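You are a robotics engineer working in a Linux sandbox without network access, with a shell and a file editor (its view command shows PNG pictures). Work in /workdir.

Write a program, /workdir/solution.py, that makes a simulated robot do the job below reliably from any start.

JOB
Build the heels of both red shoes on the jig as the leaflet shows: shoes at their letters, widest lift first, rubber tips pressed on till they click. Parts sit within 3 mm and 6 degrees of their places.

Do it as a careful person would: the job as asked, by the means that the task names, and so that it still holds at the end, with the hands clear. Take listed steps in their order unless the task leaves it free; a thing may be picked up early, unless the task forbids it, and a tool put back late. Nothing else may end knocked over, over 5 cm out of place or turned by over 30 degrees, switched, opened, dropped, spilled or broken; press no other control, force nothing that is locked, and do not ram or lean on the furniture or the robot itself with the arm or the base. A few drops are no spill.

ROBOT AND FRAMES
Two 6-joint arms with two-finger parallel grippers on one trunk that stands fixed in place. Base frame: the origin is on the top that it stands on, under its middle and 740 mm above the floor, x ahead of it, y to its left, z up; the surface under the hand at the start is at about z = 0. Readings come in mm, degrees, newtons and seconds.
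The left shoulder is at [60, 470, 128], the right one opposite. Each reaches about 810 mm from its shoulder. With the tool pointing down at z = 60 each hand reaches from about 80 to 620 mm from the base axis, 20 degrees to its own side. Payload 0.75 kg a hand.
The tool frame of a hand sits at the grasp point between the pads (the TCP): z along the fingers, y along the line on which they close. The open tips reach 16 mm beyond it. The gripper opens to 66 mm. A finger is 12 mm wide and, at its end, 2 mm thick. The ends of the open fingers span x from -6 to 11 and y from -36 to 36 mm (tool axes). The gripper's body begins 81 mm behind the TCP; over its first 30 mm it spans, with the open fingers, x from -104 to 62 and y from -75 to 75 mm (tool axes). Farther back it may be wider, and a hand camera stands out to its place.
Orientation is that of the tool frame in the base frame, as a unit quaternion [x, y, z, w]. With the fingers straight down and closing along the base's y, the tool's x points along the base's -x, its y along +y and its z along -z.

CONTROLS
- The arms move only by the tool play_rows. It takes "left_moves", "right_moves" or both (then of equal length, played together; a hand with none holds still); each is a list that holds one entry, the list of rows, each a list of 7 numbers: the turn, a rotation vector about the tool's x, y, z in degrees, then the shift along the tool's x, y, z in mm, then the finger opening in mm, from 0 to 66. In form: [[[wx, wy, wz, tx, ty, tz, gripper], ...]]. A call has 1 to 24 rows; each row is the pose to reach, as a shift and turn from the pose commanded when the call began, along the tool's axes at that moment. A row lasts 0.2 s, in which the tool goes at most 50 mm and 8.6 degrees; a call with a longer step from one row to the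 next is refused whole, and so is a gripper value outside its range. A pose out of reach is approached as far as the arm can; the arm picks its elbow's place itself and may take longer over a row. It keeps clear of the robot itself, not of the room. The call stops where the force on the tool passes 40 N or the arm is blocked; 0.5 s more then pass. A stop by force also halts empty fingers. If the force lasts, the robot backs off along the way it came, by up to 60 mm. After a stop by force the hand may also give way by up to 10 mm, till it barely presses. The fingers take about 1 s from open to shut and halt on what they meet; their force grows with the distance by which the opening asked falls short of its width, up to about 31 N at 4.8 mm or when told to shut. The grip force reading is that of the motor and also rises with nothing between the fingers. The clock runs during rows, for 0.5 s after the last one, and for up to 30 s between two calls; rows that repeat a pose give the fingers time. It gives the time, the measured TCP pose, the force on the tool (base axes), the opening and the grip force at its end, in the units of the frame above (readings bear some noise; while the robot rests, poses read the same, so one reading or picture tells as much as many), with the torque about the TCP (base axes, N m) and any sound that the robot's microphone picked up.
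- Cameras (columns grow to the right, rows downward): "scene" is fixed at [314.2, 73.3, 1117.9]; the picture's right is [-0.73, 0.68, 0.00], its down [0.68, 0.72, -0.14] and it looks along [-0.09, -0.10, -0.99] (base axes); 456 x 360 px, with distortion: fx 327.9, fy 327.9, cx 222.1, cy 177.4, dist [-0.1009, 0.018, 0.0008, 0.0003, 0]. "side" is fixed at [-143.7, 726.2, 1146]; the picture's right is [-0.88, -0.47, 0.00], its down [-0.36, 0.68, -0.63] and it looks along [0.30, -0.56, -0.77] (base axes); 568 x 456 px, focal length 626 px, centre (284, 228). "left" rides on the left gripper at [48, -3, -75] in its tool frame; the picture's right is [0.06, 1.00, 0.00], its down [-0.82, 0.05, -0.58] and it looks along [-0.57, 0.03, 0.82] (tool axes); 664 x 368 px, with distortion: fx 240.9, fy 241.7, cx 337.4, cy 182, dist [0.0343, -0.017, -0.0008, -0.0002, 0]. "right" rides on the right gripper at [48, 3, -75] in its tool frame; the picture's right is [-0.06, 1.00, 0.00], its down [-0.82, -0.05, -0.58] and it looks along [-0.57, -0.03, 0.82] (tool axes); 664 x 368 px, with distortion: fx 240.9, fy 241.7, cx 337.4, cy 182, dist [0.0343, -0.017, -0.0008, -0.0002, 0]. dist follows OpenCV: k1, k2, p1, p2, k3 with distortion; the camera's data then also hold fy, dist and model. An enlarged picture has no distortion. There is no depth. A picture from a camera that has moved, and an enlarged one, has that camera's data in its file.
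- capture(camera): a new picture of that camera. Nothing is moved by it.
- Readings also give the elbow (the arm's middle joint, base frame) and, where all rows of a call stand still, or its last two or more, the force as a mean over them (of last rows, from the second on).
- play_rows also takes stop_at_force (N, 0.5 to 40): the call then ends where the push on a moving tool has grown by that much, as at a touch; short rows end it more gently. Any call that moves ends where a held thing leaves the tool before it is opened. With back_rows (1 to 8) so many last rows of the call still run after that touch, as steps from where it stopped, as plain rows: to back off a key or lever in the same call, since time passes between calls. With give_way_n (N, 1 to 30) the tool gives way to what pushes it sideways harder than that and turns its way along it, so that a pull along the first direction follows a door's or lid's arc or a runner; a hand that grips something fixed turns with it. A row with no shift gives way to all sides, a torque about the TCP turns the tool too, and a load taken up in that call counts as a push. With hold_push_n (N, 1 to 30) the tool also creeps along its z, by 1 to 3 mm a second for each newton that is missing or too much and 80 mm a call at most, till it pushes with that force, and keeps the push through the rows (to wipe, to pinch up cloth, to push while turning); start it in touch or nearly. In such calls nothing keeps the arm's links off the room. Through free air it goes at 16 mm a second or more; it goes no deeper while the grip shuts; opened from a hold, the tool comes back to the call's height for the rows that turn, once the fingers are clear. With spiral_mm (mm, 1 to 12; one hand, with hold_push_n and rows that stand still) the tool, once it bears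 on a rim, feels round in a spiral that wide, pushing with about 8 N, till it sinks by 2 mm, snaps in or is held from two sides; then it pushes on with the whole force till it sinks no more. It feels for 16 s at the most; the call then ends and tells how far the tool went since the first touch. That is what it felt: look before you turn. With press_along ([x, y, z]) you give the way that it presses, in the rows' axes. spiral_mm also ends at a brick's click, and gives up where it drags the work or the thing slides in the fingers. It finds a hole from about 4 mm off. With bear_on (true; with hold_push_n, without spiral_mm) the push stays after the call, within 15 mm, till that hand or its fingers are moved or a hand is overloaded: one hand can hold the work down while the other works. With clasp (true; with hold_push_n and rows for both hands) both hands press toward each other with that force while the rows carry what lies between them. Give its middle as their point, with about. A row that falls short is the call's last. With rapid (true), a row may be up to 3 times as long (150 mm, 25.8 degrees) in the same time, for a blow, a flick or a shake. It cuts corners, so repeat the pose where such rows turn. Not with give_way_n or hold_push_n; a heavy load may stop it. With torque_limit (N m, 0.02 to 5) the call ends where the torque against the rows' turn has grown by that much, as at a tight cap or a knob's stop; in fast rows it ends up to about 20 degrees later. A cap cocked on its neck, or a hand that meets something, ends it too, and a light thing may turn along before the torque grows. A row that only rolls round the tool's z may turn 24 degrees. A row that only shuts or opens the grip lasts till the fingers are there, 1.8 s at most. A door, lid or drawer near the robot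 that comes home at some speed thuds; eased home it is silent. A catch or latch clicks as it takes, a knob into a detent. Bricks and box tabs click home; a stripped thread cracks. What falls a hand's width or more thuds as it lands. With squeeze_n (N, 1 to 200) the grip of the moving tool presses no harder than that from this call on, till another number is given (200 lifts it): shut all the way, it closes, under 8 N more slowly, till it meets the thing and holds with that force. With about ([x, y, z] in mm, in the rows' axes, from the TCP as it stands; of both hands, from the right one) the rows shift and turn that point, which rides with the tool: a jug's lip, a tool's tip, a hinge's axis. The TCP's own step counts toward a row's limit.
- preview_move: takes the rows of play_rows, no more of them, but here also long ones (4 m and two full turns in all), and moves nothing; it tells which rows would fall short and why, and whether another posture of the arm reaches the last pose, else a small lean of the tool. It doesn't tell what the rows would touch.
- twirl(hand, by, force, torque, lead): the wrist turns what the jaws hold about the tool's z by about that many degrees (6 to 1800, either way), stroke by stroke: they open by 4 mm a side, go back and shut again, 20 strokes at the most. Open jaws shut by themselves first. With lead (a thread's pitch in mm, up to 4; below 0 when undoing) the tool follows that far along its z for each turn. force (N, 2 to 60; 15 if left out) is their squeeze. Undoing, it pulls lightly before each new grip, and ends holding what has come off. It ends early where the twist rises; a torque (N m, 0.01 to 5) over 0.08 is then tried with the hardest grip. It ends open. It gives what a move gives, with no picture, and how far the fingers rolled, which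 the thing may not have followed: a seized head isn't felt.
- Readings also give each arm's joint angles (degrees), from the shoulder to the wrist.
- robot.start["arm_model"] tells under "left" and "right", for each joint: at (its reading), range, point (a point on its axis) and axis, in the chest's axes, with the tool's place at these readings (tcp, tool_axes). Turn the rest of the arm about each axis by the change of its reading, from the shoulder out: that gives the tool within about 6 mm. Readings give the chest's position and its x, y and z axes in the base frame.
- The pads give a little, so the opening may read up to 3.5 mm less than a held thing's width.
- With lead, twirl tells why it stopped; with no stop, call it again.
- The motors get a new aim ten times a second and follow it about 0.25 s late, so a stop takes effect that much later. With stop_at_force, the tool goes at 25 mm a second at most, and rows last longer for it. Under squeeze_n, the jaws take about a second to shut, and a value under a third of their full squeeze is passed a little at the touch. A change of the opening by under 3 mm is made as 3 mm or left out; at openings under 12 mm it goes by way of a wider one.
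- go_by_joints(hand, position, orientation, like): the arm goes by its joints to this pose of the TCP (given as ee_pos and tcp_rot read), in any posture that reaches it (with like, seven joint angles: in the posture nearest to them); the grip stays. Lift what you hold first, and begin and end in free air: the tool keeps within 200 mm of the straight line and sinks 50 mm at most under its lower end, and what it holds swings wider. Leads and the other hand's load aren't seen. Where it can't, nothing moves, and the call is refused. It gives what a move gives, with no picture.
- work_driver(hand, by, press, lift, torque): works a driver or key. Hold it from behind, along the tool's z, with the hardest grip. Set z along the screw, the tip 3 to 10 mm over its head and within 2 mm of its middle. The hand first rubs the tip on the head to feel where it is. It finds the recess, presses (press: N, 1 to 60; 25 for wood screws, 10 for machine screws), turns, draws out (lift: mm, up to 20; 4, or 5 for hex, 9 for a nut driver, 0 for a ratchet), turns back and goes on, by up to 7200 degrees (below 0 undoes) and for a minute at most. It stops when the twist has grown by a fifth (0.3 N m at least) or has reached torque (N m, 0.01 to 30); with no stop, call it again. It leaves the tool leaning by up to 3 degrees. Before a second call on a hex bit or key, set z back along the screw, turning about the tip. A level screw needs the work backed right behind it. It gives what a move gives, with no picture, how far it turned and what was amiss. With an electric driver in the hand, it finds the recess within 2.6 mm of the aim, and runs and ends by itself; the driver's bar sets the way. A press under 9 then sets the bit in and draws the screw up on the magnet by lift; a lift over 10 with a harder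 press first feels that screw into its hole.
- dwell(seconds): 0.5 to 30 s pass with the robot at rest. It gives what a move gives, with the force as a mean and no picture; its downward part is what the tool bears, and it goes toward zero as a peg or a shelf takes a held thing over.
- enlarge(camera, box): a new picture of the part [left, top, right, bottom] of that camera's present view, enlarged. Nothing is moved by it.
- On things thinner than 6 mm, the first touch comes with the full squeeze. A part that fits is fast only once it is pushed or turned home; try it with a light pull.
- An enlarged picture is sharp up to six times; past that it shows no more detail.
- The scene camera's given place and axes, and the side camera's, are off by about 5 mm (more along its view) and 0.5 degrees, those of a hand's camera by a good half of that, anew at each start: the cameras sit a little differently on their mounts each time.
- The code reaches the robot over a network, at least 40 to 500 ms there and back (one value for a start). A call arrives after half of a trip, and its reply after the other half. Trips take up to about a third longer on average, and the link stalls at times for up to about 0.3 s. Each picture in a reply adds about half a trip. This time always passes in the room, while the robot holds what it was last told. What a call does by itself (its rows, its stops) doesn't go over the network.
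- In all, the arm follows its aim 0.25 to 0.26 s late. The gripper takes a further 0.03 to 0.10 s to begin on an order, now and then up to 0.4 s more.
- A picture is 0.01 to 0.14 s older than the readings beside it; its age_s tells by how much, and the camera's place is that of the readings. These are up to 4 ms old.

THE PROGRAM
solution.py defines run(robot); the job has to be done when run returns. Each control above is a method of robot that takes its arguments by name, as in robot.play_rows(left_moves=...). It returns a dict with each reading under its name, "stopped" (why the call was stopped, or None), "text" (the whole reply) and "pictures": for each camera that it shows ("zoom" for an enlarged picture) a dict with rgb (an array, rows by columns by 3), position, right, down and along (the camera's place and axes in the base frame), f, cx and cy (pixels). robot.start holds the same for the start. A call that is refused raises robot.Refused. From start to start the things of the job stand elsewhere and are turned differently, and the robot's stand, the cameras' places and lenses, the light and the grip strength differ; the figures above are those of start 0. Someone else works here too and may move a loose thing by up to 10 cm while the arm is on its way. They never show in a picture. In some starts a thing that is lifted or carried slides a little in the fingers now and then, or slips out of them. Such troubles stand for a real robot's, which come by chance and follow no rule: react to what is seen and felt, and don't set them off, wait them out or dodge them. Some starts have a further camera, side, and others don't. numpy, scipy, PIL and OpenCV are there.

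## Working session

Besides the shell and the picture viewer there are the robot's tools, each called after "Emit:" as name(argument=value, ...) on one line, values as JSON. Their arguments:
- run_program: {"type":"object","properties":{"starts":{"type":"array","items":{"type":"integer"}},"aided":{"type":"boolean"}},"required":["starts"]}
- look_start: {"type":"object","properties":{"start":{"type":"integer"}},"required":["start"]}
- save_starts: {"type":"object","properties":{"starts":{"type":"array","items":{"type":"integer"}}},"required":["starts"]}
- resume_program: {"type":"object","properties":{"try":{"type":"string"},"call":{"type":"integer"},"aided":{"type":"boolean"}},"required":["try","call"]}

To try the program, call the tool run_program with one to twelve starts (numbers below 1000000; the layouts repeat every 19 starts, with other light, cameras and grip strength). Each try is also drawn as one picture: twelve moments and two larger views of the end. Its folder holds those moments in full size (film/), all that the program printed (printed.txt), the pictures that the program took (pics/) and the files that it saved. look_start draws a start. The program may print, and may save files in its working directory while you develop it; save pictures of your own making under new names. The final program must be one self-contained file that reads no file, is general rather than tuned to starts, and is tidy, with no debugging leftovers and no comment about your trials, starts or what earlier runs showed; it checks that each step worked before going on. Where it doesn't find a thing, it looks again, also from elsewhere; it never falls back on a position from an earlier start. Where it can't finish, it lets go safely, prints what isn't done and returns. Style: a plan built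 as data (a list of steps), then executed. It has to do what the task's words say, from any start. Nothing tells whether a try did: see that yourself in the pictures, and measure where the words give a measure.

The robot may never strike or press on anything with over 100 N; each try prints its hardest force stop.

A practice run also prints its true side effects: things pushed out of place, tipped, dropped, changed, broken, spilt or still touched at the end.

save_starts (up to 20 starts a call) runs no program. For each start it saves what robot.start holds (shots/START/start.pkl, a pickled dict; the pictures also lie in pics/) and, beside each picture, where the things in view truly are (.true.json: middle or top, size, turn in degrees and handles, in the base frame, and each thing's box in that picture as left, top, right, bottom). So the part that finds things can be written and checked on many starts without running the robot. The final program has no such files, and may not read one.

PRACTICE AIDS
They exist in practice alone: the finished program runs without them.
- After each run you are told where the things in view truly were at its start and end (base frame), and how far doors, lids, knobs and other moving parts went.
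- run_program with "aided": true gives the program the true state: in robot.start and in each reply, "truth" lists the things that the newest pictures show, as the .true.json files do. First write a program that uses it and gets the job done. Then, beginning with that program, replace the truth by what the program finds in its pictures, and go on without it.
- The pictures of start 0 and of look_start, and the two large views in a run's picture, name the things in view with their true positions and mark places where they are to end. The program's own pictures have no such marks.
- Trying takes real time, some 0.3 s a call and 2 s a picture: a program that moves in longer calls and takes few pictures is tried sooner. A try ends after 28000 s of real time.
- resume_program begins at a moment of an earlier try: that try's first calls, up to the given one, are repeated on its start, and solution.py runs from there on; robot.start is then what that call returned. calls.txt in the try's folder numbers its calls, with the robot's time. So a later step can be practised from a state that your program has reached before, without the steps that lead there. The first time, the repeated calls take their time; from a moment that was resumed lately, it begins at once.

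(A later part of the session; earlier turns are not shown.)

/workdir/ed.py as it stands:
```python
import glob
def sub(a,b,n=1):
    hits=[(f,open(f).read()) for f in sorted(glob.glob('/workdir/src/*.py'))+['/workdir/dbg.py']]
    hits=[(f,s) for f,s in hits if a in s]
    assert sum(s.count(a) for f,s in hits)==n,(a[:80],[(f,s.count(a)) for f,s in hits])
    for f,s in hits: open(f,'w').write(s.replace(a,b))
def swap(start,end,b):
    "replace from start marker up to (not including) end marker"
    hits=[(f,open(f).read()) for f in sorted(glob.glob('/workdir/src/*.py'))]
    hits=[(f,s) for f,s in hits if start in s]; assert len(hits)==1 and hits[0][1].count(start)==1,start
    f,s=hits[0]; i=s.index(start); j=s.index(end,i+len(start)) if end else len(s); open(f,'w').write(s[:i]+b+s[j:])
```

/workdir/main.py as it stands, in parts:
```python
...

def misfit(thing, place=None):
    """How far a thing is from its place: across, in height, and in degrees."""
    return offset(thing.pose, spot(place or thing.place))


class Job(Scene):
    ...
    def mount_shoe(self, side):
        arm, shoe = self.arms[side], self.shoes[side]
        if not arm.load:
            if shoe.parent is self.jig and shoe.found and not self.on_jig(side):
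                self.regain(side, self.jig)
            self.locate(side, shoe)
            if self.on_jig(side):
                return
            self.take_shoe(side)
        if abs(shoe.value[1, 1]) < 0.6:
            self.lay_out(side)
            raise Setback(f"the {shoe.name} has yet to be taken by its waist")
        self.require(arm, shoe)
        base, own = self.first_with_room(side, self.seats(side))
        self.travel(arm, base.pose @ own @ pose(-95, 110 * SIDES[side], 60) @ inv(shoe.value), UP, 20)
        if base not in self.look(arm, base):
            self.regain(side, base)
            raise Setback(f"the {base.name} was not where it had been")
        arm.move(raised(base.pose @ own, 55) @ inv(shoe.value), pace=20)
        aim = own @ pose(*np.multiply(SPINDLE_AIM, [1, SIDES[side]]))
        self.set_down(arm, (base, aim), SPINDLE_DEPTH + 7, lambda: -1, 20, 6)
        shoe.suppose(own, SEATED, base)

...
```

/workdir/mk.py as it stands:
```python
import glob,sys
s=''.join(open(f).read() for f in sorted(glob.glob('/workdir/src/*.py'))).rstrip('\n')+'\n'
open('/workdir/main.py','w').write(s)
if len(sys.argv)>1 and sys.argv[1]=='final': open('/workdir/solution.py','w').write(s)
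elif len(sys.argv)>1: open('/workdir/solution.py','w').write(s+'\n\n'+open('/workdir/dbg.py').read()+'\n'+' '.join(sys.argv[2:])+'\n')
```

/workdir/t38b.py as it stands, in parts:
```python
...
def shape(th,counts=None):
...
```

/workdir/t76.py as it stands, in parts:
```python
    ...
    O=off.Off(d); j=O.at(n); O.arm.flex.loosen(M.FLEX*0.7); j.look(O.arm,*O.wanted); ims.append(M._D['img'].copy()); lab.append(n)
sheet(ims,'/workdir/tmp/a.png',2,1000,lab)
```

Emit:
run_program(starts=[400,401,402,403,404,405,406,407,408,409,410,411])

```text
start 400: the program ran to its end; ended at 818 s after 371 calls; force stops 0; side effects: none; picture: runs/044_start400/film.png
truly, at the start (base frame, mm): heeling jig middle [330.0, 75.0, 59.0], turned -90.0 degrees; left red shoe middle [343.0, 246.0, 73.0], turned -2.0 degrees; brown heel lift middle [345.0, 345.0, 20.0], turned -2.0 degrees; cream heel lift middle [260.0, 349.0, 20.0], turned -2.0 degrees; orange heel lift middle [430.0, 342.0, 20.0], turned -2.0 degrees; grey heel lift middle [349.0, 427.0, 20.0], turned -2.0 degrees; right red shoe middle [327.0, -114.0, 73.0], turned 7.0 degrees; brown heel lift middle [432.0, -283.0, 20.0], turned 7.0 degrees; cream heel lift middle [348.0, -294.0, 20.0], turned 7.0 degrees; orange heel lift middle [253.0, -223.0, 20.0], turned 7.0 degrees; grey heel lift middle [338.0, -212.0, 20.0], turned 7.0 degrees; rubber heel tip middle [434.0, 424.0, 20.0], turned -2.0 degrees; rubber heel tip middle [264.0, -304.0, 20.0], turned 7.0 degrees; right heel parts board middle [338.0, -200.0, 51.0], turned -83.0 degrees; left heel parts board middle [346.0, 333.0, 51.0], turned -92.0 degrees; leaflet middle [614.0, -8.0, 133.0], turned -94.0 degrees
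truly, at the end (base frame, mm): heeling jig middle [330.0, 75.0, 59.0], turned -90.0 degrees; left red shoe middle [330.0, 128.0, 89.0], turned 0.0 degrees; brown heel lift middle [245.0, 127.0, 115.0], turned 1.0 degrees; cream heel lift middle [245.0, 127.0, 122.0], turned 0.0 degrees; orange heel lift middle [245.0, 127.0, 129.0], turned 0.0 degrees; grey heel lift middle [245.0, 127.0, 136.0], turned 0.0 degrees; right red shoe middle [330.0, 22.0, 89.0], turned 0.0 degrees; brown heel lift middle [245.0, 23.0, 115.0], turned 0.0 degrees; cream heel lift middle [245.0, 23.0, 122.0], turned 0.0 degrees; orange heel lift middle [245.0, 23.0, 129.0], turned 0.0 degrees; grey heel lift middle [245.0, 23.0, 136.0], turned 0.0 degrees; rubber heel tip middle [245.0, 127.0, 144.0], turned 0.0 degrees; rubber heel tip middle [245.0, 23.0, 144.0], turned 0.0 degrees; left heel parts board middle [346.0, 333.0, 51.0], turned -92.0 degrees; right heel parts board middle [338.0, -200.0, 51.0], turned -83.0 degrees; duster middle [264.0, 605.0, 19.0], its own corners [[333.0, 650.0, 1.0], [312.0, 576.0, 18.0], [174.0, 554.0, 1.0], [177.0, 636.0, 11.0]], 24% lying open
Both heels are built.

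start 401: the program ran to its end; ended at 985 s after 481 calls; force stops 0; side effects: none; picture: runs/044_start401/film.png
truly, at the start (base frame, mm): heeling jig middle [330.0, 75.0, 59.0], turned -90.0 degrees; left red shoe middle [314.0, 243.0, 67.0], turned -1.0 degrees; brown heel lift middle [338.0, 357.0, 20.0], turned 0.0 degrees; cream heel lift middle [253.0, 357.0, 20.0], turned 0.0 degrees; orange heel lift middle [423.0, 357.0, 20.0], turned 0.0 degrees; grey heel lift middle [338.0, 439.0, 20.0], turned 0.0 degrees; right red shoe middle [303.0, -77.0, 33.0], turned -147.0 degrees; brown heel lift middle [449.0, -287.0, 20.0], turned -2.0 degrees; cream heel lift middle [364.0, -285.0, 20.0], turned -2.0 degrees; orange heel lift middle [281.0, -200.0, 20.0], turned -2.0 degrees; grey heel lift middle [366.0, -203.0, 20.0], turned -2.0 degrees; rubber heel tip middle [423.0, 439.0, 20.0], turned 0.0 degrees; rubber heel tip middle [279.0, -282.0, 20.0], turned -2.0 degrees; right heel parts board middle [368.0, -191.0, 51.0], turned -92.0 degrees; left heel parts board middle [340.0, 345.0, 51.0], turned -90.0 degrees; leaflet middle [636.0, 131.0, 133.0], turned -93.0 degrees
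truly, at the end (base frame, mm): heeling jig middle [330.0, 75.0, 59.0], turned -90.0 degrees; left red shoe middle [330.0, 128.0, 89.0], turned 0.0 degrees; brown heel lift middle [245.0, 127.0, 115.0], turned 0.0 degrees; cream heel lift middle [245.0, 126.0, 122.0], turned 0.0 degrees; orange heel lift middle [245.0, 126.0, 129.0], turned 0.0 degrees; grey heel lift middle [245.0, 127.0, 136.0], turned 0.0 degrees; right red shoe middle [330.0, 22.0, 89.0], turned 0.0 degrees; brown heel lift middle [245.0, 23.0, 115.0], turned 0.0 degrees; cream heel lift middle [245.0, 23.0, 122.0], turned 0.0 degrees; orange heel lift middle [245.0, 23.0, 129.0], turned 0.0 degrees; grey heel lift middle [245.0, 23.0, 136.0], turned 0.0 degrees; rubber heel tip middle [245.0, 127.0, 144.0], turned 0.0 degrees; rubber heel tip middle [245.0, 23.0, 144.0], turned 0.0 degrees; left heel parts board middle [340.0, 345.0, 51.0], turned -90.0 degrees; right heel parts board middle [368.0, -191.0, 51.0], turned -92.0 degrees; duster middle [264.0, 605.0, 19.0], its own corners [[333.0, 650.0, 1.0], [312.0, 576.0, 18.0], [174.0, 554.0, 1.0], [177.0, 636.0, 11.0]], 24% lying open
Setback at 'set the right shoe on the jig': the right board was not where it had been
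Setback at 'set the right shoe on the jig': the right board was not where it had been
Setback at 'set the right shoe on the jig': the right board was not where it had been
Setback at 'set the right shoe on the jig': the right board was not where it had been
Setback at 'set the right shoe on the jig': the right shoe has yet to be taken by its waist
Setback at 'set the right shoe on the jig': the right shoe is not where it was
Setback at 'set the right shoe on the jig': the right shoe did not go on
Both heels are built.

start 402: the program ran to its end; ended at 660 s after 344 calls; force stops 0; side effects: none; picture: runs/044_start402/film.png
truly, at the start (base frame, mm): heeling jig middle [330.0, 25.0, 59.0], turned -90.0 degrees; left red shoe middle [339.0, 207.0, 73.0], turned 1.0 degrees; brown heel lift middle [336.0, 307.0, 20.0], turned 1.0 degrees; cream heel lift middle [251.0, 306.0, 20.0], turned 1.0 degrees; orange heel lift middle [421.0, 307.0, 20.0], turned 1.0 degrees; grey heel lift middle [335.0, 389.0, 20.0], turned 1.0 degrees; right red shoe middle [340.0, -158.0, 73.0], turned 0.0 degrees; brown heel lift middle [423.0, -339.0, 20.0], turned 0.0 degrees; cream heel lift middle [338.0, -339.0, 20.0], turned 0.0 degrees; orange heel lift middle [253.0, -257.0, 20.0], turned 0.0 degrees; grey heel lift middle [339.0, -257.0, 20.0], turned 0.0 degrees; rubber heel tip middle [421.0, 389.0, 20.0], turned 1.0 degrees; rubber heel tip middle [254.0, -339.0, 20.0], turned 0.0 degrees; right heel parts board middle [340.0, -245.0, 51.0], turned -90.0 degrees; left heel parts board middle [338.0, 295.0, 51.0], turned -89.0 degrees; leaflet middle [632.0, -7.0, 133.0], turned -90.0 degrees
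truly, at the end (base frame, mm): heeling jig middle [330.0, 25.0, 59.0], turned -90.0 degrees; left red shoe middle [330.0, 78.0, 89.0], turned 0.0 degrees; brown heel lift middle [245.0, 77.0, 115.0], turned 0.0 degrees; cream heel lift middle [245.0, 78.0, 122.0], turned 0.0 degrees; orange heel lift middle [245.0, 78.0, 129.0], turned 0.0 degrees; grey heel lift middle [245.0, 78.0, 136.0], turned 0.0 degrees; right red shoe middle [330.0, -28.0, 89.0], turned 0.0 degrees; brown heel lift middle [245.0, -28.0, 115.0], turned 0.0 degrees; cream heel lift middle [245.0, -28.0, 122.0], turned 0.0 degrees; orange heel lift middle [245.0, -28.0, 129.0], turned 0.0 degrees; grey heel lift middle [245.0, -28.0, 136.0], turned 0.0 degrees; rubber heel tip middle [245.0, 77.0, 144.0], turned 0.0 degrees; rubber heel tip middle [245.0, -27.0, 144.0], turned 0.0 degrees; left heel parts board middle [338.0, 294.0, 51.0], turned -89.0 degrees; right heel parts board middle [340.0, -245.0, 51.0], turned -90.0 degrees; duster middle [264.0, 555.0, 19.0], its own corners [[333.0, 600.0, 1.0], [312.0, 526.0, 18.0], [174.0, 504.0, 1.0], [177.0, 586.0, 11.0]], 24% lying open
Both heels are built.

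start 403: the program ran to its end; ended at 710 s after 349 calls; force stops 0; side effects: none; picture: runs/044_start403/film.png
truly, at the start (base frame, mm): heeling jig middle [330.0, -25.0, 59.0], turned -90.0 degrees; left red shoe middle [336.0, 157.0, 73.0], turned -2.0 degrees; brown heel lift middle [337.0, 256.0, 20.0], turned -2.0 degrees; cream heel lift middle [252.0, 259.0, 20.0], turned -2.0 degrees; orange heel lift middle [422.0, 254.0, 20.0], turned -2.0 degrees; grey heel lift middle [340.0, 338.0, 20.0], turned -2.0 degrees; right red shoe middle [333.0, -214.0, 73.0], turned 1.0 degrees; brown heel lift middle [420.0, -394.0, 20.0], turned 1.0 degrees; cream heel lift middle [335.0, -396.0, 20.0], turned 1.0 degrees; orange heel lift middle [248.0, -315.0, 20.0], turned 1.0 degrees; grey heel lift middle [334.0, -314.0, 20.0], turned 1.0 degrees; rubber heel tip middle [425.0, 336.0, 20.0], turned -2.0 degrees; rubber heel tip middle [250.0, -397.0, 20.0], turned 1.0 degrees; right heel parts board middle [335.0, -302.0, 51.0], turned -89.0 degrees; left heel parts board middle [339.0, 244.0, 51.0], turned -92.0 degrees; leaflet middle [593.0, -130.0, 133.0], turned -93.0 degrees
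truly, at the end (base frame, mm): heeling jig middle [330.0, -25.0, 59.0], turned -90.0 degrees; left red shoe middle [330.0, 28.0, 89.0], turned 0.0 degrees; brown heel lift middle [245.0, 27.0, 115.0], turned 0.0 degrees; cream heel lift middle [245.0, 28.0, 122.0], turned 0.0 degrees; orange heel lift middle [245.0, 28.0, 129.0], turned 0.0 degrees; grey heel lift middle [245.0, 27.0, 136.0], turned 0.0 degrees; right red shoe middle [330.0, -78.0, 89.0], turned 0.0 degrees; brown heel lift middle [245.0, -77.0, 115.0], turned 0.0 degrees; cream heel lift middle [245.0, -77.0, 122.0], turned 0.0 degrees; orange heel lift middle [245.0, -77.0, 129.0], turned -1.0 degrees; grey heel lift middle [245.0, -77.0, 136.0], turned 1.0 degrees; rubber heel tip middle [245.0, 27.0, 144.0], turned 0.0 degrees; rubber heel tip middle [245.0, -77.0, 144.0], turned 0.0 degrees; right heel parts board middle [335.0, -302.0, 51.0], turned -89.0 degrees; left heel parts board middle [339.0, 244.0, 51.0], turned -92.0 degrees; duster middle [264.0, 505.0, 19.0], its own corners [[333.0, 550.0, 1.0], [312.0, 476.0, 18.0], [174.0, 454.0, 1.0], [177.0, 536.0, 11.0]], 24% lying open
Both heels are built.

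start 404: the program ran to its end; ended at 720 s after 353 calls; force stops 0; side effects: none; picture: runs/044_start404/film.png
truly, at the start (base frame, mm): heeling jig middle [330.0, 75.0, 59.0], turned -90.0 degrees; left red shoe middle [339.0, 266.0, 73.0], turned -1.0 degrees; brown heel lift middle [339.0, 366.0, 20.0], turned -1.0 degrees; cream heel lift middle [254.0, 368.0, 20.0], turned -1.0 degrees; orange heel lift middle [424.0, 364.0, 20.0], turned -1.0 degrees; grey heel lift middle [341.0, 448.0, 20.0], turned -1.0 degrees; right red shoe middle [305.0, -87.0, 36.0], turned 10.0 degrees; brown heel lift middle [460.0, -279.0, 20.0], turned 3.0 degrees; cream heel lift middle [376.0, -284.0, 20.0], turned 3.0 degrees; orange heel lift middle [286.0, -207.0, 20.0], turned 3.0 degrees; grey heel lift middle [371.0, -202.0, 20.0], turned 3.0 degrees; rubber heel tip middle [427.0, 446.0, 20.0], turned -1.0 degrees; rubber heel tip middle [291.0, -288.0, 20.0], turned 3.0 degrees; right heel parts board middle [372.0, -190.0, 51.0], turned -87.0 degrees; left heel parts board middle [341.0, 354.0, 51.0], turned -91.0 degrees; leaflet middle [639.0, -2.0, 133.0], turned -89.0 degrees
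truly, at the end (base frame, mm): heeling jig middle [330.0, 75.0, 59.0], turned -90.0 degrees; left red shoe middle [330.0, 128.0, 89.0], turned 0.0 degrees; brown heel lift middle [245.0, 127.0, 115.0], turned 2.0 degrees; cream heel lift middle [245.0, 127.0, 122.0], turned 0.0 degrees; orange heel lift middle [245.0, 127.0, 129.0], turned 0.0 degrees; grey heel lift middle [245.0, 127.0, 136.0], turned 0.0 degrees; right red shoe middle [330.0, 22.0, 89.0], turned 0.0 degrees; brown heel lift middle [245.0, 23.0, 115.0], turned 0.0 degrees; cream heel lift middle [245.0, 23.0, 122.0], turned 0.0 degrees; orange heel lift middle [245.0, 23.0, 129.0], turned 0.0 degrees; grey heel lift middle [245.0, 23.0, 136.0], turned 0.0 degrees; rubber heel tip middle [245.0, 127.0, 144.0], turned 0.0 degrees; rubber heel tip middle [245.0, 23.0, 144.0], turned 0.0 degrees; left heel parts board middle [341.0, 353.0, 51.0], turned -91.0 degrees; right heel parts board middle [372.0, -190.0, 51.0], turned -87.0 degrees; duster middle [264.0, 605.0, 19.0], its own corners [[333.0, 650.0, 1.0], [312.0, 576.0, 18.0], [174.0, 554.0, 1.0], [177.0, 636.0, 11.0]], 24% lying open
Setback at 'put the orange lift on the right shoe': the right orange lift did not go on
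Both heels are built.

start 405: the program ran to its end; ended at 839 s after 368 calls; force stops 0; side effects: none; picture: runs/044_start405/film.png
truly, at the start (base frame, mm): heeling jig middle [330.0, 75.0, 59.0], turned -90.0 degrees; left red shoe middle [346.0, 249.0, 73.0], turned -1.0 degrees; brown heel lift middle [346.0, 349.0, 20.0], turned -1.0 degrees; cream heel lift middle [261.0, 350.0, 20.0], turned -1.0 degrees; orange heel lift middle [431.0, 347.0, 20.0], turned -1.0 degrees; grey heel lift middle [347.0, 431.0, 20.0], turned -1.0 degrees; right red shoe middle [336.0, -117.0, 73.0], turned 3.0 degrees; brown heel lift middle [429.0, -294.0, 20.0], turned 3.0 degrees; cream heel lift middle [344.0, -298.0, 20.0], turned 3.0 degrees; orange heel lift middle [255.0, -221.0, 20.0], turned 3.0 degrees; grey heel lift middle [340.0, -216.0, 20.0], turned 3.0 degrees; rubber heel tip middle [432.0, 429.0, 20.0], turned -1.0 degrees; rubber heel tip middle [260.0, -303.0, 20.0], turned 3.0 degrees; right heel parts board middle [341.0, -204.0, 51.0], turned -87.0 degrees; left heel parts board middle [347.0, 336.0, 51.0], turned -91.0 degrees; leaflet middle [629.0, 25.0, 133.0], turned -93.0 degrees
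truly, at the end (base frame, mm): heeling jig middle [330.0, 75.0, 59.0], turned -90.0 degrees; left red shoe middle [330.0, 128.0, 89.0], turned 0.0 degrees; brown heel lift middle [245.0, 127.0, 115.0], turned 0.0 degrees; cream heel lift middle [245.0, 127.0, 122.0], turned 2.0 degrees; orange heel lift middle [245.0, 127.0, 129.0], turned 0.0 degrees; grey heel lift middle [245.0, 127.0, 136.0], turned 0.0 degrees; right red shoe middle [330.0, 22.0, 89.0], turned 0.0 degrees; brown heel lift middle [245.0, 23.0, 115.0], turned 0.0 degrees; cream heel lift middle [245.0, 23.0, 122.0], turned 0.0 degrees; orange heel lift middle [245.0, 23.0, 129.0], turned 0.0 degrees; grey heel lift middle [245.0, 23.0, 136.0], turned 0.0 degrees; rubber heel tip middle [245.0, 127.0, 144.0], turned 0.0 degrees; rubber heel tip middle [245.0, 23.0, 144.0], turned 0.0 degrees; left heel parts board middle [348.0, 336.0, 51.0], turned -91.0 degrees; right heel parts board middle [341.0, -204.0, 51.0], turned -87.0 degrees; duster middle [264.0, 605.0, 19.0], its own corners [[333.0, 650.0, 1.0], [312.0, 576.0, 18.0], [174.0, 554.0, 1.0], [177.0, 636.0, 11.0]], 24% lying open
Both heels are built.

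start 406: the program ran to its end; ended at 850 s after 386 calls; force stops 0; side effects: none; picture: runs/044_start406/film.png
truly, at the start (base frame, mm): heeling jig middle [330.0, 75.0, 59.0], turned -90.0 degrees; left red shoe middle [347.0, 247.0, 73.0], turned 1.0 degrees; brown heel lift middle [344.0, 347.0, 20.0], turned 1.0 degrees; cream heel lift middle [259.0, 346.0, 20.0], turned 1.0 degrees; orange heel lift middle [429.0, 348.0, 20.0], turned 1.0 degrees; grey heel lift middle [344.0, 429.0, 20.0], turned 1.0 degrees; right red shoe middle [340.0, -109.0, 73.0], turned 1.0 degrees; brown heel lift middle [425.0, -290.0, 20.0], turned 1.0 degrees; cream heel lift middle [340.0, -291.0, 20.0], turned 1.0 degrees; orange heel lift middle [255.0, -210.0, 20.0], turned 1.0 degrees; grey heel lift middle [340.0, -209.0, 20.0], turned 1.0 degrees; rubber heel tip middle [429.0, 430.0, 20.0], turned 1.0 degrees; rubber heel tip middle [256.0, -292.0, 20.0], turned 1.0 degrees; right heel parts board middle [341.0, -197.0, 51.0], turned -89.0 degrees; left heel parts board middle [346.0, 335.0, 51.0], turned -89.0 degrees; leaflet middle [594.0, 86.0, 133.0], turned -90.0 degrees
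truly, at the end (base frame, mm): heeling jig middle [330.0, 75.0, 59.0], turned -90.0 degrees; left red shoe middle [331.0, 128.0, 89.0], turned 0.0 degrees; brown heel lift middle [245.0, 127.0, 115.0], turned 0.0 degrees; cream heel lift middle [245.0, 128.0, 122.0], turned 0.0 degrees; orange heel lift middle [245.0, 127.0, 129.0], turned 0.0 degrees; grey heel lift middle [245.0, 127.0, 136.0], turned -3.0 degrees; right red shoe middle [330.0, 22.0, 89.0], turned 0.0 degrees; brown heel lift middle [245.0, 23.0, 115.0], turned 0.0 degrees; cream heel lift middle [245.0, 23.0, 122.0], turned 0.0 degrees; orange heel lift middle [245.0, 23.0, 129.0], turned 0.0 degrees; grey heel lift middle [245.0, 23.0, 136.0], turned 0.0 degrees; rubber heel tip middle [245.0, 127.0, 144.0], turned 0.0 degrees; rubber heel tip middle [245.0, 23.0, 144.0], turned 0.0 degrees; left heel parts board middle [346.0, 335.0, 51.0], turned -89.0 degrees; right heel parts board middle [341.0, -197.0, 51.0], turned -89.0 degrees; duster middle [264.0, 605.0, 19.0], its own corners [[333.0, 650.0, 1.0], [312.0, 576.0, 18.0], [174.0, 554.0, 1.0], [177.0, 636.0, 11.0]], 24% lying open
Setback at 'put the cream lift on the right shoe': the right cream lift did not go on
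Setback at 'put the rubber tip on the right shoe': the right rubber tip did not go on
Both heels are built.

start 407: the program ran to its end; ended at 705 s after 367 calls; force stops 0; side effects: none; picture: runs/044_start407/film.png
truly, at the start (base frame, mm): heeling jig middle [330.0, 25.0, 59.0], turned -90.0 degrees; left red shoe middle [340.0, 208.0, 73.0], turned 0.0 degrees; brown heel lift middle [338.0, 307.0, 20.0], turned 0.0 degrees; cream heel lift middle [253.0, 307.0, 20.0], turned 0.0 degrees; orange heel lift middle [423.0, 307.0, 20.0], turned 0.0 degrees; grey heel lift middle [339.0, 389.0, 20.0], turned 0.0 degrees; right red shoe middle [346.0, -142.0, 73.0], turned -2.0 degrees; brown heel lift middle [424.0, -326.0, 20.0], turned -2.0 degrees; cream heel lift middle [339.0, -323.0, 20.0], turned -2.0 degrees; orange heel lift middle [257.0, -238.0, 20.0], turned -2.0 degrees; grey heel lift middle [342.0, -241.0, 20.0], turned -2.0 degrees; rubber heel tip middle [424.0, 389.0, 20.0], turned 0.0 degrees; rubber heel tip middle [254.0, -320.0, 20.0], turned -2.0 degrees; right heel parts board middle [344.0, -229.0, 51.0], turned -92.0 degrees; left heel parts board middle [340.0, 295.0, 51.0], turned -90.0 degrees; leaflet middle [618.0, 92.0, 133.0], turned -94.0 degrees
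truly, at the end (base frame, mm): heeling jig middle [330.0, 25.0, 59.0], turned -90.0 degrees; left red shoe middle [330.0, 78.0, 89.0], turned 0.0 degrees; brown heel lift middle [245.0, 77.0, 115.0], turned 0.0 degrees; cream heel lift middle [245.0, 77.0, 122.0], turned 0.0 degrees; orange heel lift middle [245.0, 77.0, 129.0], turned 0.0 degrees; grey heel lift middle [245.0, 77.0, 136.0], turned 0.0 degrees; right red shoe middle [330.0, -28.0, 89.0], turned 0.0 degrees; brown heel lift middle [245.0, -27.0, 115.0], turned 0.0 degrees; cream heel lift middle [245.0, -27.0, 122.0], turned 0.0 degrees; orange heel lift middle [245.0, -26.0, 129.0], turned 0.0 degrees; grey heel lift middle [245.0, -26.0, 136.0], turned 0.0 degrees; rubber heel tip middle [245.0, 77.0, 144.0], turned 0.0 degrees; rubber heel tip middle [245.0, -27.0, 144.0], turned 0.0 degrees; left heel parts board middle [340.0, 295.0, 51.0], turned -90.0 degrees; right heel parts board middle [344.0, -228.0, 51.0], turned -92.0 degrees; duster middle [264.0, 555.0, 19.0], its own corners [[333.0, 600.0, 1.0], [312.0, 526.0, 18.0], [174.0, 504.0, 1.0], [177.0, 586.0, 11.0]], 24% lying open
Both heels are built.

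start 408: the program ran to its end; ended at 671 s after 356 calls; force stops 0; side effects: none; picture: runs/044_start408/film.png
truly, at the start (base frame, mm): heeling jig middle [330.0, 25.0, 59.0], turned -90.0 degrees; left red shoe middle [336.0, 227.0, 73.0], turned -4.0 degrees; brown heel lift middle [341.0, 326.0, 20.0], turned -4.0 degrees; cream heel lift middle [256.0, 331.0, 20.0], turned -4.0 degrees; orange heel lift middle [426.0, 320.0, 20.0], turned -4.0 degrees; grey heel lift middle [346.0, 408.0, 20.0], turned -4.0 degrees; right red shoe middle [337.0, -161.0, 73.0], turned 0.0 degrees; brown heel lift middle [421.0, -342.0, 20.0], turned 0.0 degrees; cream heel lift middle [336.0, -343.0, 20.0], turned 0.0 degrees; orange heel lift middle [251.0, -261.0, 20.0], turned 0.0 degrees; grey heel lift middle [336.0, -261.0, 20.0], turned 0.0 degrees; rubber heel tip middle [431.0, 402.0, 20.0], turned -4.0 degrees; rubber heel tip middle [251.0, -343.0, 20.0], turned 0.0 degrees; right heel parts board middle [337.0, -249.0, 51.0], turned -90.0 degrees; leaflet middle [614.0, -23.0, 133.0], turned -89.0 degrees; left heel parts board middle [342.0, 314.0, 51.0], turned -94.0 degrees
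truly, at the end (base frame, mm): heeling jig middle [330.0, 25.0, 59.0], turned -90.0 degrees; left red shoe middle [330.0, 78.0, 89.0], turned 0.0 degrees; brown heel lift middle [245.0, 77.0, 115.0], turned 0.0 degrees; cream heel lift middle [245.0, 77.0, 122.0], turned 0.0 degrees; orange heel lift middle [245.0, 77.0, 129.0], turned 0.0 degrees; grey heel lift middle [245.0, 77.0, 136.0], turned 0.0 degrees; right red shoe middle [330.0, -28.0, 89.0], turned 0.0 degrees; brown heel lift middle [245.0, -27.0, 115.0], turned 0.0 degrees; cream heel lift middle [245.0, -26.0, 122.0], turned 0.0 degrees; orange heel lift middle [245.0, -26.0, 129.0], turned 0.0 degrees; grey heel lift middle [245.0, -27.0, 136.0], turned -1.0 degrees; rubber heel tip middle [245.0, 77.0, 144.0], turned 0.0 degrees; rubber heel tip middle [245.0, -27.0, 144.0], turned 0.0 degrees; left heel parts board middle [342.0, 314.0, 51.0], turned -94.0 degrees; right heel parts board middle [338.0, -249.0, 51.0], turned -90.0 degrees; duster middle [264.0, 555.0, 19.0], its own corners [[333.0, 600.0, 1.0], [312.0, 526.0, 18.0], [174.0, 504.0, 1.0], [177.0, 586.0, 11.0]], 24% lying open
Both heels are built.

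start 409: the program ran to its end; ended at 661 s after 361 calls; force stops 0; side effects: none; picture: runs/044_start409/film.png
truly, at the start (base frame, mm): heeling jig middle [330.0, -25.0, 59.0], turned -90.0 degrees; left red shoe middle [347.0, 159.0, 73.0], turned -1.0 degrees; brown heel lift middle [347.0, 258.0, 20.0], turned -1.0 degrees; cream heel lift middle [262.0, 260.0, 20.0], turned -1.0 degrees; orange heel lift middle [432.0, 256.0, 20.0], turned -1.0 degrees; grey heel lift middle [349.0, 340.0, 20.0], turned -1.0 degrees; right red shoe middle [344.0, -206.0, 73.0], turned 3.0 degrees; brown heel lift middle [437.0, -383.0, 20.0], turned 3.0 degrees; cream heel lift middle [352.0, -387.0, 20.0], turned 3.0 degrees; orange heel lift middle [263.0, -310.0, 20.0], turned 3.0 degrees; grey heel lift middle [348.0, -305.0, 20.0], turned 3.0 degrees; rubber heel tip middle [434.0, 338.0, 20.0], turned -1.0 degrees; rubber heel tip middle [267.0, -392.0, 20.0], turned 3.0 degrees; right heel parts board middle [349.0, -293.0, 51.0], turned -87.0 degrees; duster middle [264.0, 505.0, 19.0], its own corners [[333.0, 550.0, 1.0], [312.0, 476.0, 18.0], [174.0, 454.0, 1.0], [177.0, 536.0, 11.0]], 24% lying open; cork filler middle [425.0, 699.0, 20.0], turned -90.0 degrees
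truly, at the end (base frame, mm): heeling jig middle [330.0, -25.0, 59.0], turned -90.0 degrees; left red shoe middle [330.0, 28.0, 89.0], turned 0.0 degrees; brown heel lift middle [245.0, 27.0, 115.0], turned 0.0 degrees; cream heel lift middle [245.0, 28.0, 122.0], turned 0.0 degrees; orange heel lift middle [245.0, 27.0, 129.0], turned 0.0 degrees; grey heel lift middle [245.0, 27.0, 136.0], turned 0.0 degrees; right red shoe middle [330.0, -78.0, 89.0], turned 0.0 degrees; brown heel lift middle [245.0, -77.0, 115.0], turned 0.0 degrees; cream heel lift middle [245.0, -77.0, 122.0], turned 0.0 degrees; orange heel lift middle [245.0, -77.0, 129.0], turned 0.0 degrees; grey heel lift middle [245.0, -77.0, 136.0], turned 0.0 degrees; rubber heel tip middle [245.0, 27.0, 144.0], turned 0.0 degrees; rubber heel tip middle [245.0, -77.0, 144.0], turned 0.0 degrees; right heel parts board middle [349.0, -293.0, 51.0], turned -87.0 degrees; left heel parts board middle [349.0, 246.0, 51.0], turned -91.0 degrees; duster middle [264.0, 505.0, 19.0], its own corners [[333.0, 550.0, 1.0], [312.0, 476.0, 18.0], [174.0, 454.0, 1.0], [177.0, 536.0, 11.0]], 24% lying open
Both heels are built.

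start 410: the program ran to its end; ended at 669 s after 364 calls; force stops 0; side effects: none; picture: runs/044_start410/film.png
truly, at the start (base frame, mm): heeling jig middle [330.0, 75.0, 59.0], turned -90.0 degrees; left red shoe middle [329.0, 279.0, 73.0], turned -5.0 degrees; brown heel lift middle [336.0, 378.0, 20.0], turned -5.0 degrees; cream heel lift middle [251.0, 386.0, 20.0], turned -5.0 degrees; orange heel lift middle [421.0, 371.0, 20.0], turned -5.0 degrees; grey heel lift middle [344.0, 460.0, 20.0], turned -5.0 degrees; right red shoe middle [340.0, -105.0, 73.0], turned 6.0 degrees; brown heel lift middle [441.0, -277.0, 20.0], turned 6.0 degrees; cream heel lift middle [356.0, -285.0, 20.0], turned 6.0 degrees; orange heel lift middle [264.0, -212.0, 20.0], turned 6.0 degrees; grey heel lift middle [348.0, -204.0, 20.0], turned 6.0 degrees; rubber heel tip middle [428.0, 452.0, 20.0], turned -5.0 degrees; rubber heel tip middle [272.0, -294.0, 20.0], turned 6.0 degrees; right heel parts board middle [349.0, -192.0, 51.0], turned -84.0 degrees; left heel parts board middle [337.0, 366.0, 51.0], turned -95.0 degrees; leaflet middle [624.0, 59.0, 133.0], turned -96.0 degrees
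truly, at the end (base frame, mm): heeling jig middle [330.0, 75.0, 59.0], turned -90.0 degrees; left red shoe middle [330.0, 128.0, 89.0], turned 0.0 degrees; brown heel lift middle [245.0, 128.0, 115.0], turned -2.0 degrees; cream heel lift middle [245.0, 128.0, 122.0], turned 0.0 degrees; orange heel lift middle [245.0, 128.0, 129.0], turned 0.0 degrees; grey heel lift middle [245.0, 127.0, 136.0], turned -1.0 degrees; right red shoe middle [330.0, 23.0, 89.0], turned 0.0 degrees; brown heel lift middle [245.0, 23.0, 115.0], turned 0.0 degrees; cream heel lift middle [245.0, 23.0, 122.0], turned 0.0 degrees; orange heel lift middle [245.0, 24.0, 129.0], turned -1.0 degrees; grey heel lift middle [245.0, 24.0, 136.0], turned -1.0 degrees; rubber heel tip middle [245.0, 127.0, 144.0], turned 0.0 degrees; rubber heel tip middle [245.0, 23.0, 144.0], turned 0.0 degrees; left heel parts board middle [337.0, 366.0, 51.0], turned -95.0 degrees; right heel parts board middle [349.0, -191.0, 51.0], turned -84.0 degrees; duster middle [264.0, 605.0, 19.0], its own corners [[333.0, 650.0, 1.0], [312.0, 576.0, 18.0], [174.0, 554.0, 1.0], [177.0, 636.0, 11.0]], 24% lying open
Both heels are built.

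start 411: the program ran to its end; ended at 708 s after 357 calls; force stops 0; side effects: none; picture: runs/044_start411/film.png
truly, at the start (base frame, mm): heeling jig middle [330.0, 75.0, 59.0], turned -90.0 degrees; left red shoe middle [338.0, 262.0, 73.0], turned 2.0 degrees; brown heel lift middle [334.0, 361.0, 20.0], turned 2.0 degrees; cream heel lift middle [249.0, 359.0, 20.0], turned 2.0 degrees; orange heel lift middle [419.0, 363.0, 20.0], turned 2.0 degrees; grey heel lift middle [332.0, 443.0, 20.0], turned 2.0 degrees; right red shoe middle [336.0, -97.0, 73.0], turned 0.0 degrees; brown heel lift middle [418.0, -279.0, 20.0], turned 0.0 degrees; cream heel lift middle [334.0, -278.0, 20.0], turned 0.0 degrees; orange heel lift middle [249.0, -196.0, 20.0], turned 0.0 degrees; grey heel lift middle [334.0, -196.0, 20.0], turned 0.0 degrees; rubber heel tip middle [417.0, 445.0, 20.0], turned 2.0 degrees; rubber heel tip middle [249.0, -278.0, 20.0], turned 0.0 degrees; right heel parts board middle [335.0, -184.0, 51.0], turned -90.0 degrees; left heel parts board middle [336.0, 349.0, 51.0], turned -88.0 degrees; leaflet middle [632.0, 36.0, 133.0], turned -92.0 degrees
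truly, at the end (base frame, mm): heeling jig middle [330.0, 75.0, 59.0], turned -90.0 degrees; left red shoe middle [330.0, 128.0, 89.0], turned 0.0 degrees; brown heel lift middle [245.0, 127.0, 115.0], turned 0.0 degrees; cream heel lift middle [245.0, 127.0, 122.0], turned 0.0 degrees; orange heel lift middle [245.0, 127.0, 129.0], turned 0.0 degrees; grey heel lift middle [245.0, 127.0, 136.0], turned 0.0 degrees; right red shoe middle [330.0, 22.0, 89.0], turned 0.0 degrees; brown heel lift middle [245.0, 23.0, 115.0], turned 0.0 degrees; cream heel lift middle [245.0, 23.0, 122.0], turned 0.0 degrees; orange heel lift middle [245.0, 23.0, 129.0], turned 0.0 degrees; grey heel lift middle [245.0, 23.0, 136.0], turned 0.0 degrees; rubber heel tip middle [245.0, 127.0, 144.0], turned 0.0 degrees; rubber heel tip middle [245.0, 23.0, 144.0], turned 0.0 degrees; left heel parts board middle [336.0, 349.0, 51.0], turned -89.0 degrees; right heel parts board middle [336.0, -184.0, 51.0], turned -90.0 degrees; duster middle [264.0, 605.0, 19.0], its own corners [[333.0, 650.0, 1.0], [312.0, 576.0, 18.0], [174.0, 554.0, 1.0], [177.0, 636.0, 11.0]], 24% lying open
Both heels are built.
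```

```bash
cd /workdir; ls runs/044_start401 runs/044_start401/pics | head -30; ls runs/044_start401/pics | wc -l; sed -n 34,110p runs/044_start401/calls.txt | cut -c1-110 | awk 'NR%1==0' | head -80
```

```text
runs/044_start401:
calls.txt
film
film.png
pics
printed.txt
solution.py

runs/044_start401/pics:
000_left.json
000_left.png
000_right.json
000_right.png
000_scene.json
000_scene.png
000_side.json
000_side.png
006_right.json
006_right.png
008_right.json
008_right.png
011_right.json
011_right.png
013_left.json
013_left.png
015_left.json
015_left.png
018_left.json
018_left.png
020_left.json
364
34 84.9 s play_rows
35 86.5 s play_rows
36 88.3 s play_rows
37 88.4 s capture
38 105.1 s play_rows
39 105.2 s capture
40 118.6 s play_rows
41 124.0 s play_rows
42 126.2 s play_rows
43 126.3 s capture
44 131.9 s play_rows
45 132.0 s capture
46 135.5 s play_rows
47 135.6 s capture
48 139.9 s play_rows
49 141.1 s play_rows
50 141.2 s capture
51 146.6 s play_rows
52 149.6 s play_rows
53 149.7 s capture
54 157.1 s play_rows
55 162.6 s play_rows
56 168.0 s play_rows
57 169.3 s play_rows
58 169.4 s capture
59 174.6 s play_rows
60 177.6 s play_rows
61 177.6 s capture
62 179.6 s capture
63 182.9 s play_rows
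64 183.0 s capture
65 183.9 s capture
66 190.3 s play_rows
67 192.1 s play_rows
68 192.2 s capture
69 197.4 s play_rows
70 200.2 s play_rows
71 200.3 s capture
72 202.4 s capture
73 206.0 s play_rows
74 206.1 s capture
75 206.6 s capture
76 212.7 s play_rows
77 214.5 s play_rows
78 214.6 s capture
79 219.8 s play_rows
80 222.6 s play_rows
81 222.7 s capture
82 224.8 s capture
83 228.2 s play_rows
84 228.2 s capture
85 228.7 s capture
86 234.8 s play_rows
87 236.6 s play_rows
88 236.7 s capture
89 241.8 s play_rows
90 244.6 s play_rows
91 244.6 s capture
92 246.1 s capture
93 249.3 s play_rows
94 249.4 s capture
95 255.6 s play_rows
96 261.1 s play_rows
97 264.4 s play_rows
98 267.4 s play_rows
99 268.2 s play_rows
100 269.7 s play_rows
101 270.6 s play_rows
102 276.0 s play_rows
103 281.4 s play_rows
104 284.4 s play_rows
105 284.5 s capture
106 293.4 s play_rows
107 293.4 s capture
108 300.4 s play_rows
109 305.7 s play_rows
110 308.1 s play_rows
```

```bash
cd /workdir && cat > mont.py <<'EOF'
import sys,glob,cv2,numpy as np
d,cols,w=sys.argv[1],int(sys.argv[2]),int(sys.argv[3]); ims=[]
for n in sys.argv[4:]:
    f=glob.glob(f'runs/{d}/pics/{int(n):03d}_*.png')[0]; im=cv2.imread(f); im=cv2.resize(im,(w,int(w*im.shape[0]/im.shape[1])))
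    cv2.putText(im,f.split('/')[-1][:-4],(5,im.shape[0]-8),0,.6,(0,255,255),2); ims.append(im)
while len(ims)%cols: ims.append(ims[0]*0)
cv2.imwrite('tmp/a.png',np.vstack([np.hstack(ims[i:i+cols]) for i in range(0,len(ims),cols)]))
EOF
python mont.py 044_start401 3 500 37 39 43 45 47 50 53 58 61 64 68 71 105 107
```

```text
Traceback (most recent call last):
  File "/workdir/mont.py", line 4, in <module>
    f=glob.glob(f'runs/{d}/pics/{int(n):03d}_*.png')[0]; im=cv2.imread(f); im=cv2.resize(im,(w,int(w*im.shape[0]/im.shape[1])))
      ~~~~~~~~~~~~~~~~~~~~~~~~~~~~~~~~~~~~~~~~~~~~~~^^^
IndexError: list index out of range
```

View /workdir/tmp/a.png

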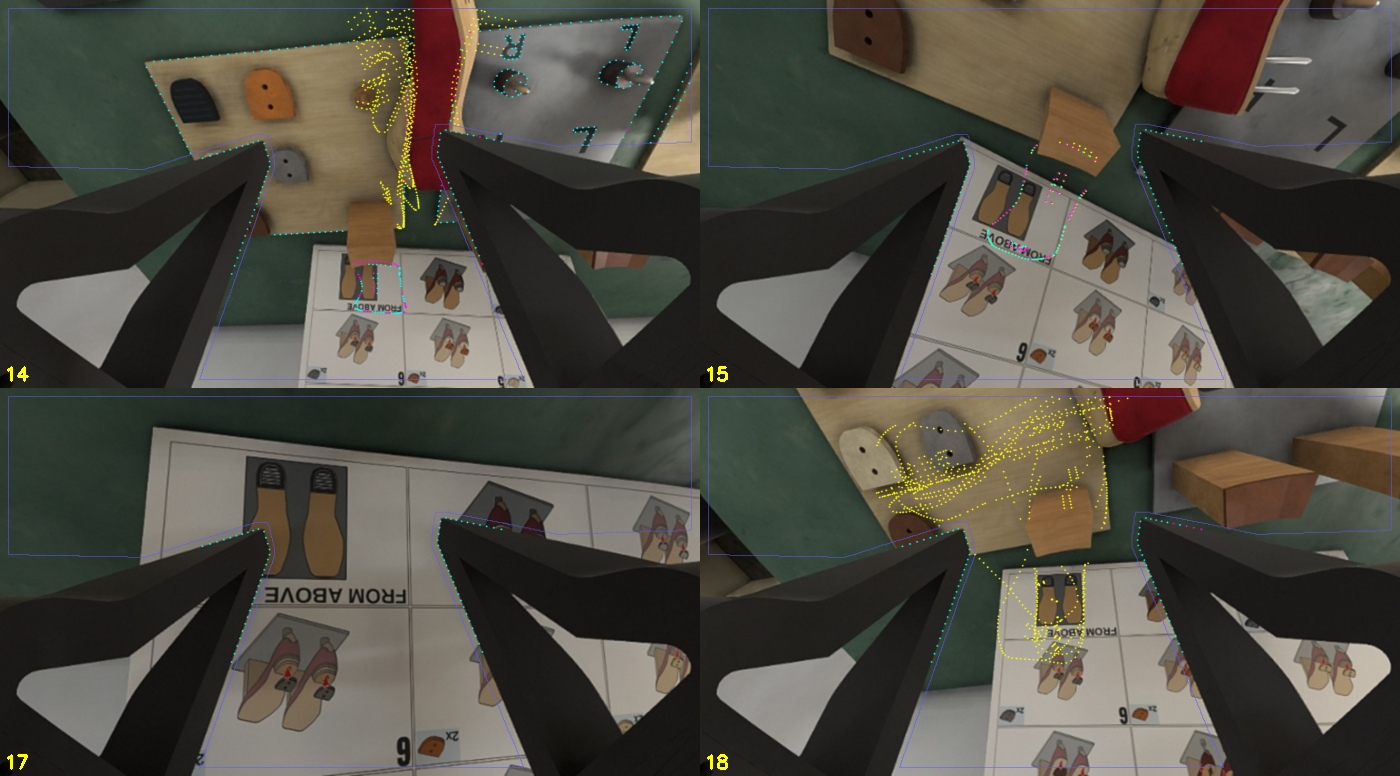

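```bash
cd /workdir && ls runs/044_start401/pics | grep png | sed -n 14,50p | tr '\n' ' '; python mont.py 044_start401 3 500 38 40 44 46 48 51 54 59 62 65 69 72
```

```text
028_left.png 033_right.png 036_right.png 039_right.png 042_right.png 047_right.png 050_right.png 056_right.png 058_right.png 061_right.png 064_right.png 068_right.png 075_right.png 079_left.png 080_left.png 082_right.png 083_right.png 087_right.png 090_left.png 091_left.png 094_right.png 095_right.png 099_right.png 102_left.png 103_left.png 106_right.png 107_right.png 110_right.png 114_left.png 115_left.png 117_right.png 131_right.png 133_right.png 138_right.png 140_right.png 142_right.png 145_right.png Traceback (most recent call last):
  File "/workdir/mont.py", line 4, in <module>
    f=glob.glob(f'runs/{d}/pics/{int(n):03d}_*.png')[0]; im=cv2.imread(f); im=cv2.resize(im,(w,int(w*im.shape[0]/im.shape[1])))
      ~~~~~~~~~~~~~~~~~~~~~~~~~~~~~~~~~~~~~~~~~~~~~~^^^
IndexError: list index out of range
```

```bash
cd /workdir && python mont.py 044_start401 3 500 47 50 56 58 61 64 68 75 79 82 83 87 131 138 145
```

```text
(no output)
```

View /workdir/tmp/a.png

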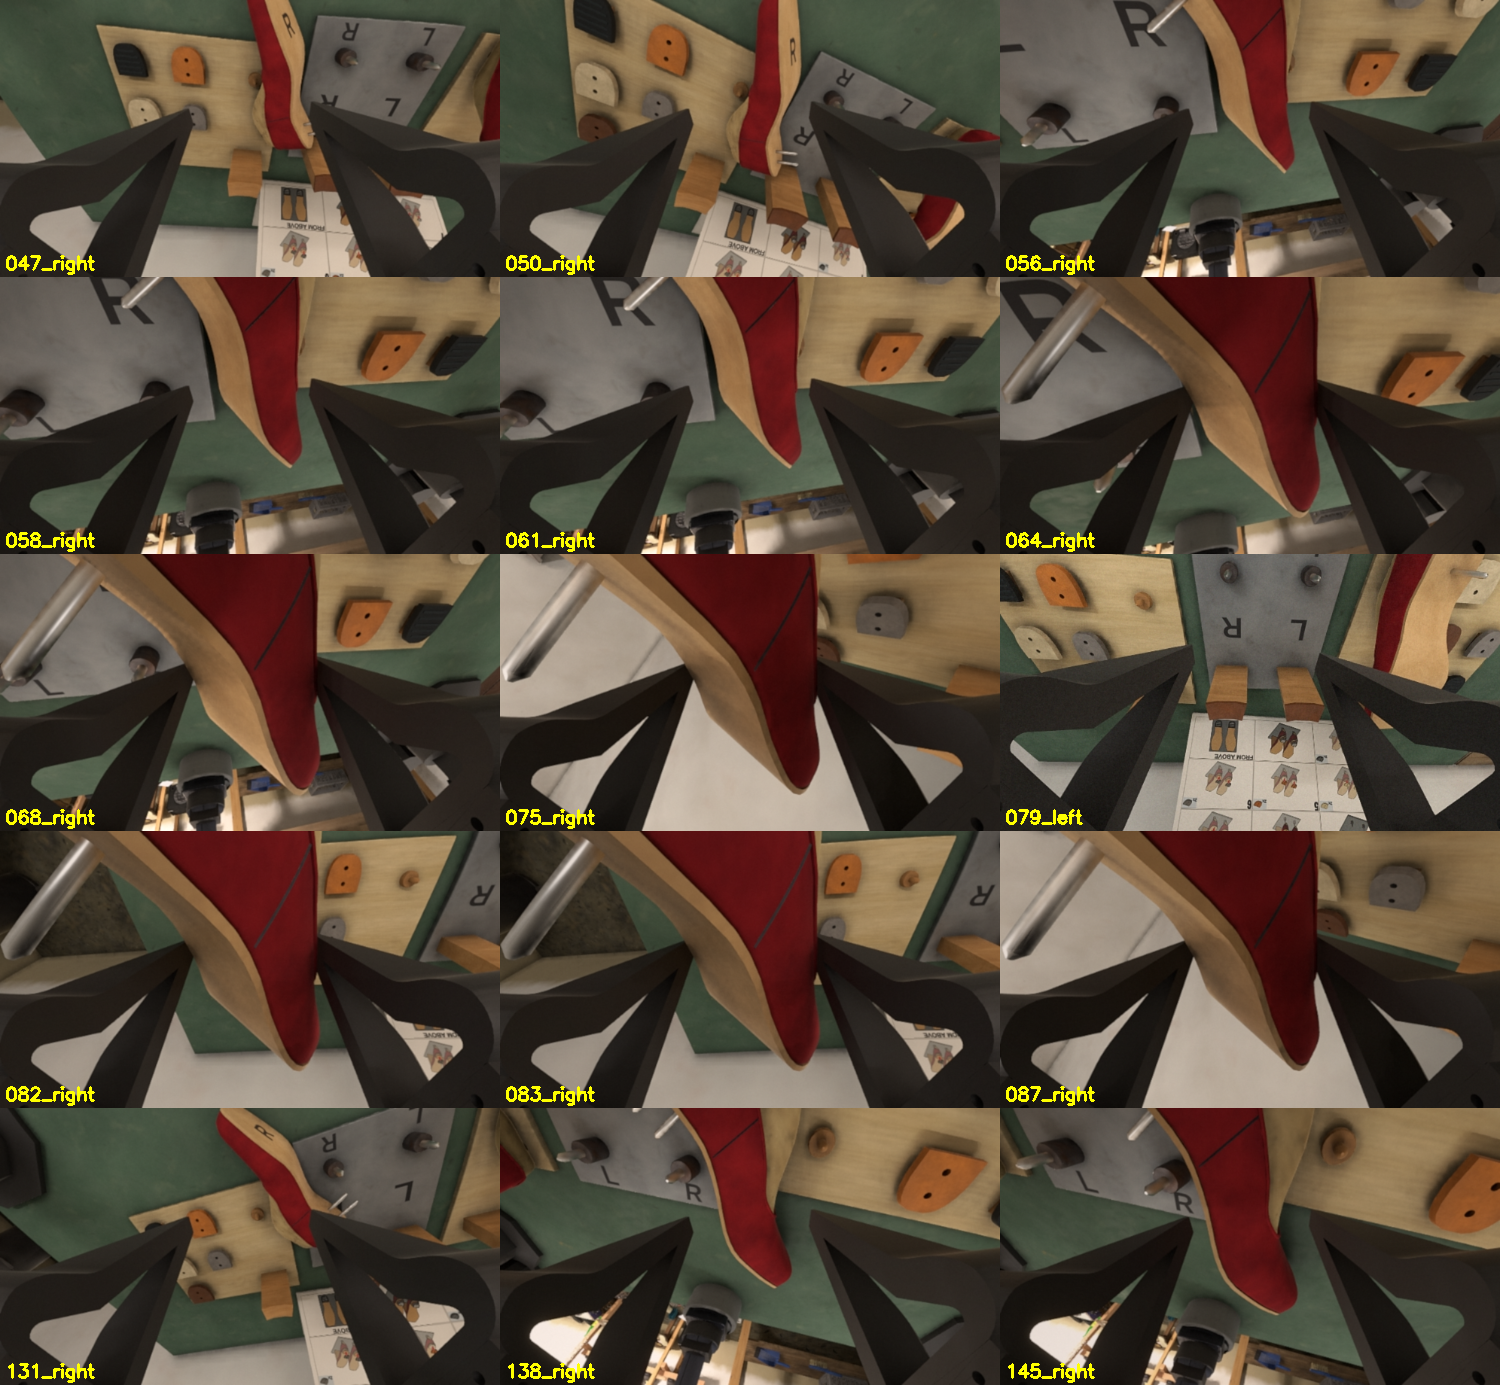

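```bash
cd /workdir && cat > e5.py <<'EOF'
from ed import *
sub('''        if abs(shoe.value[1, 1]) < 0.6:
''','''        if not by_waist(shoe):
''')
sub('''def misfit(thing, place=None):''','''def by_waist(shoe):
    """Whether the fingers close on a held shoe from its two sides."""
    return abs(shoe.value[1, 1]) > 0.8


def misfit(thing, place=None):''')
EOF
python e5.py; python mk.py dev "_D['stop']='put the brown'"
```

```text
(no output)
```

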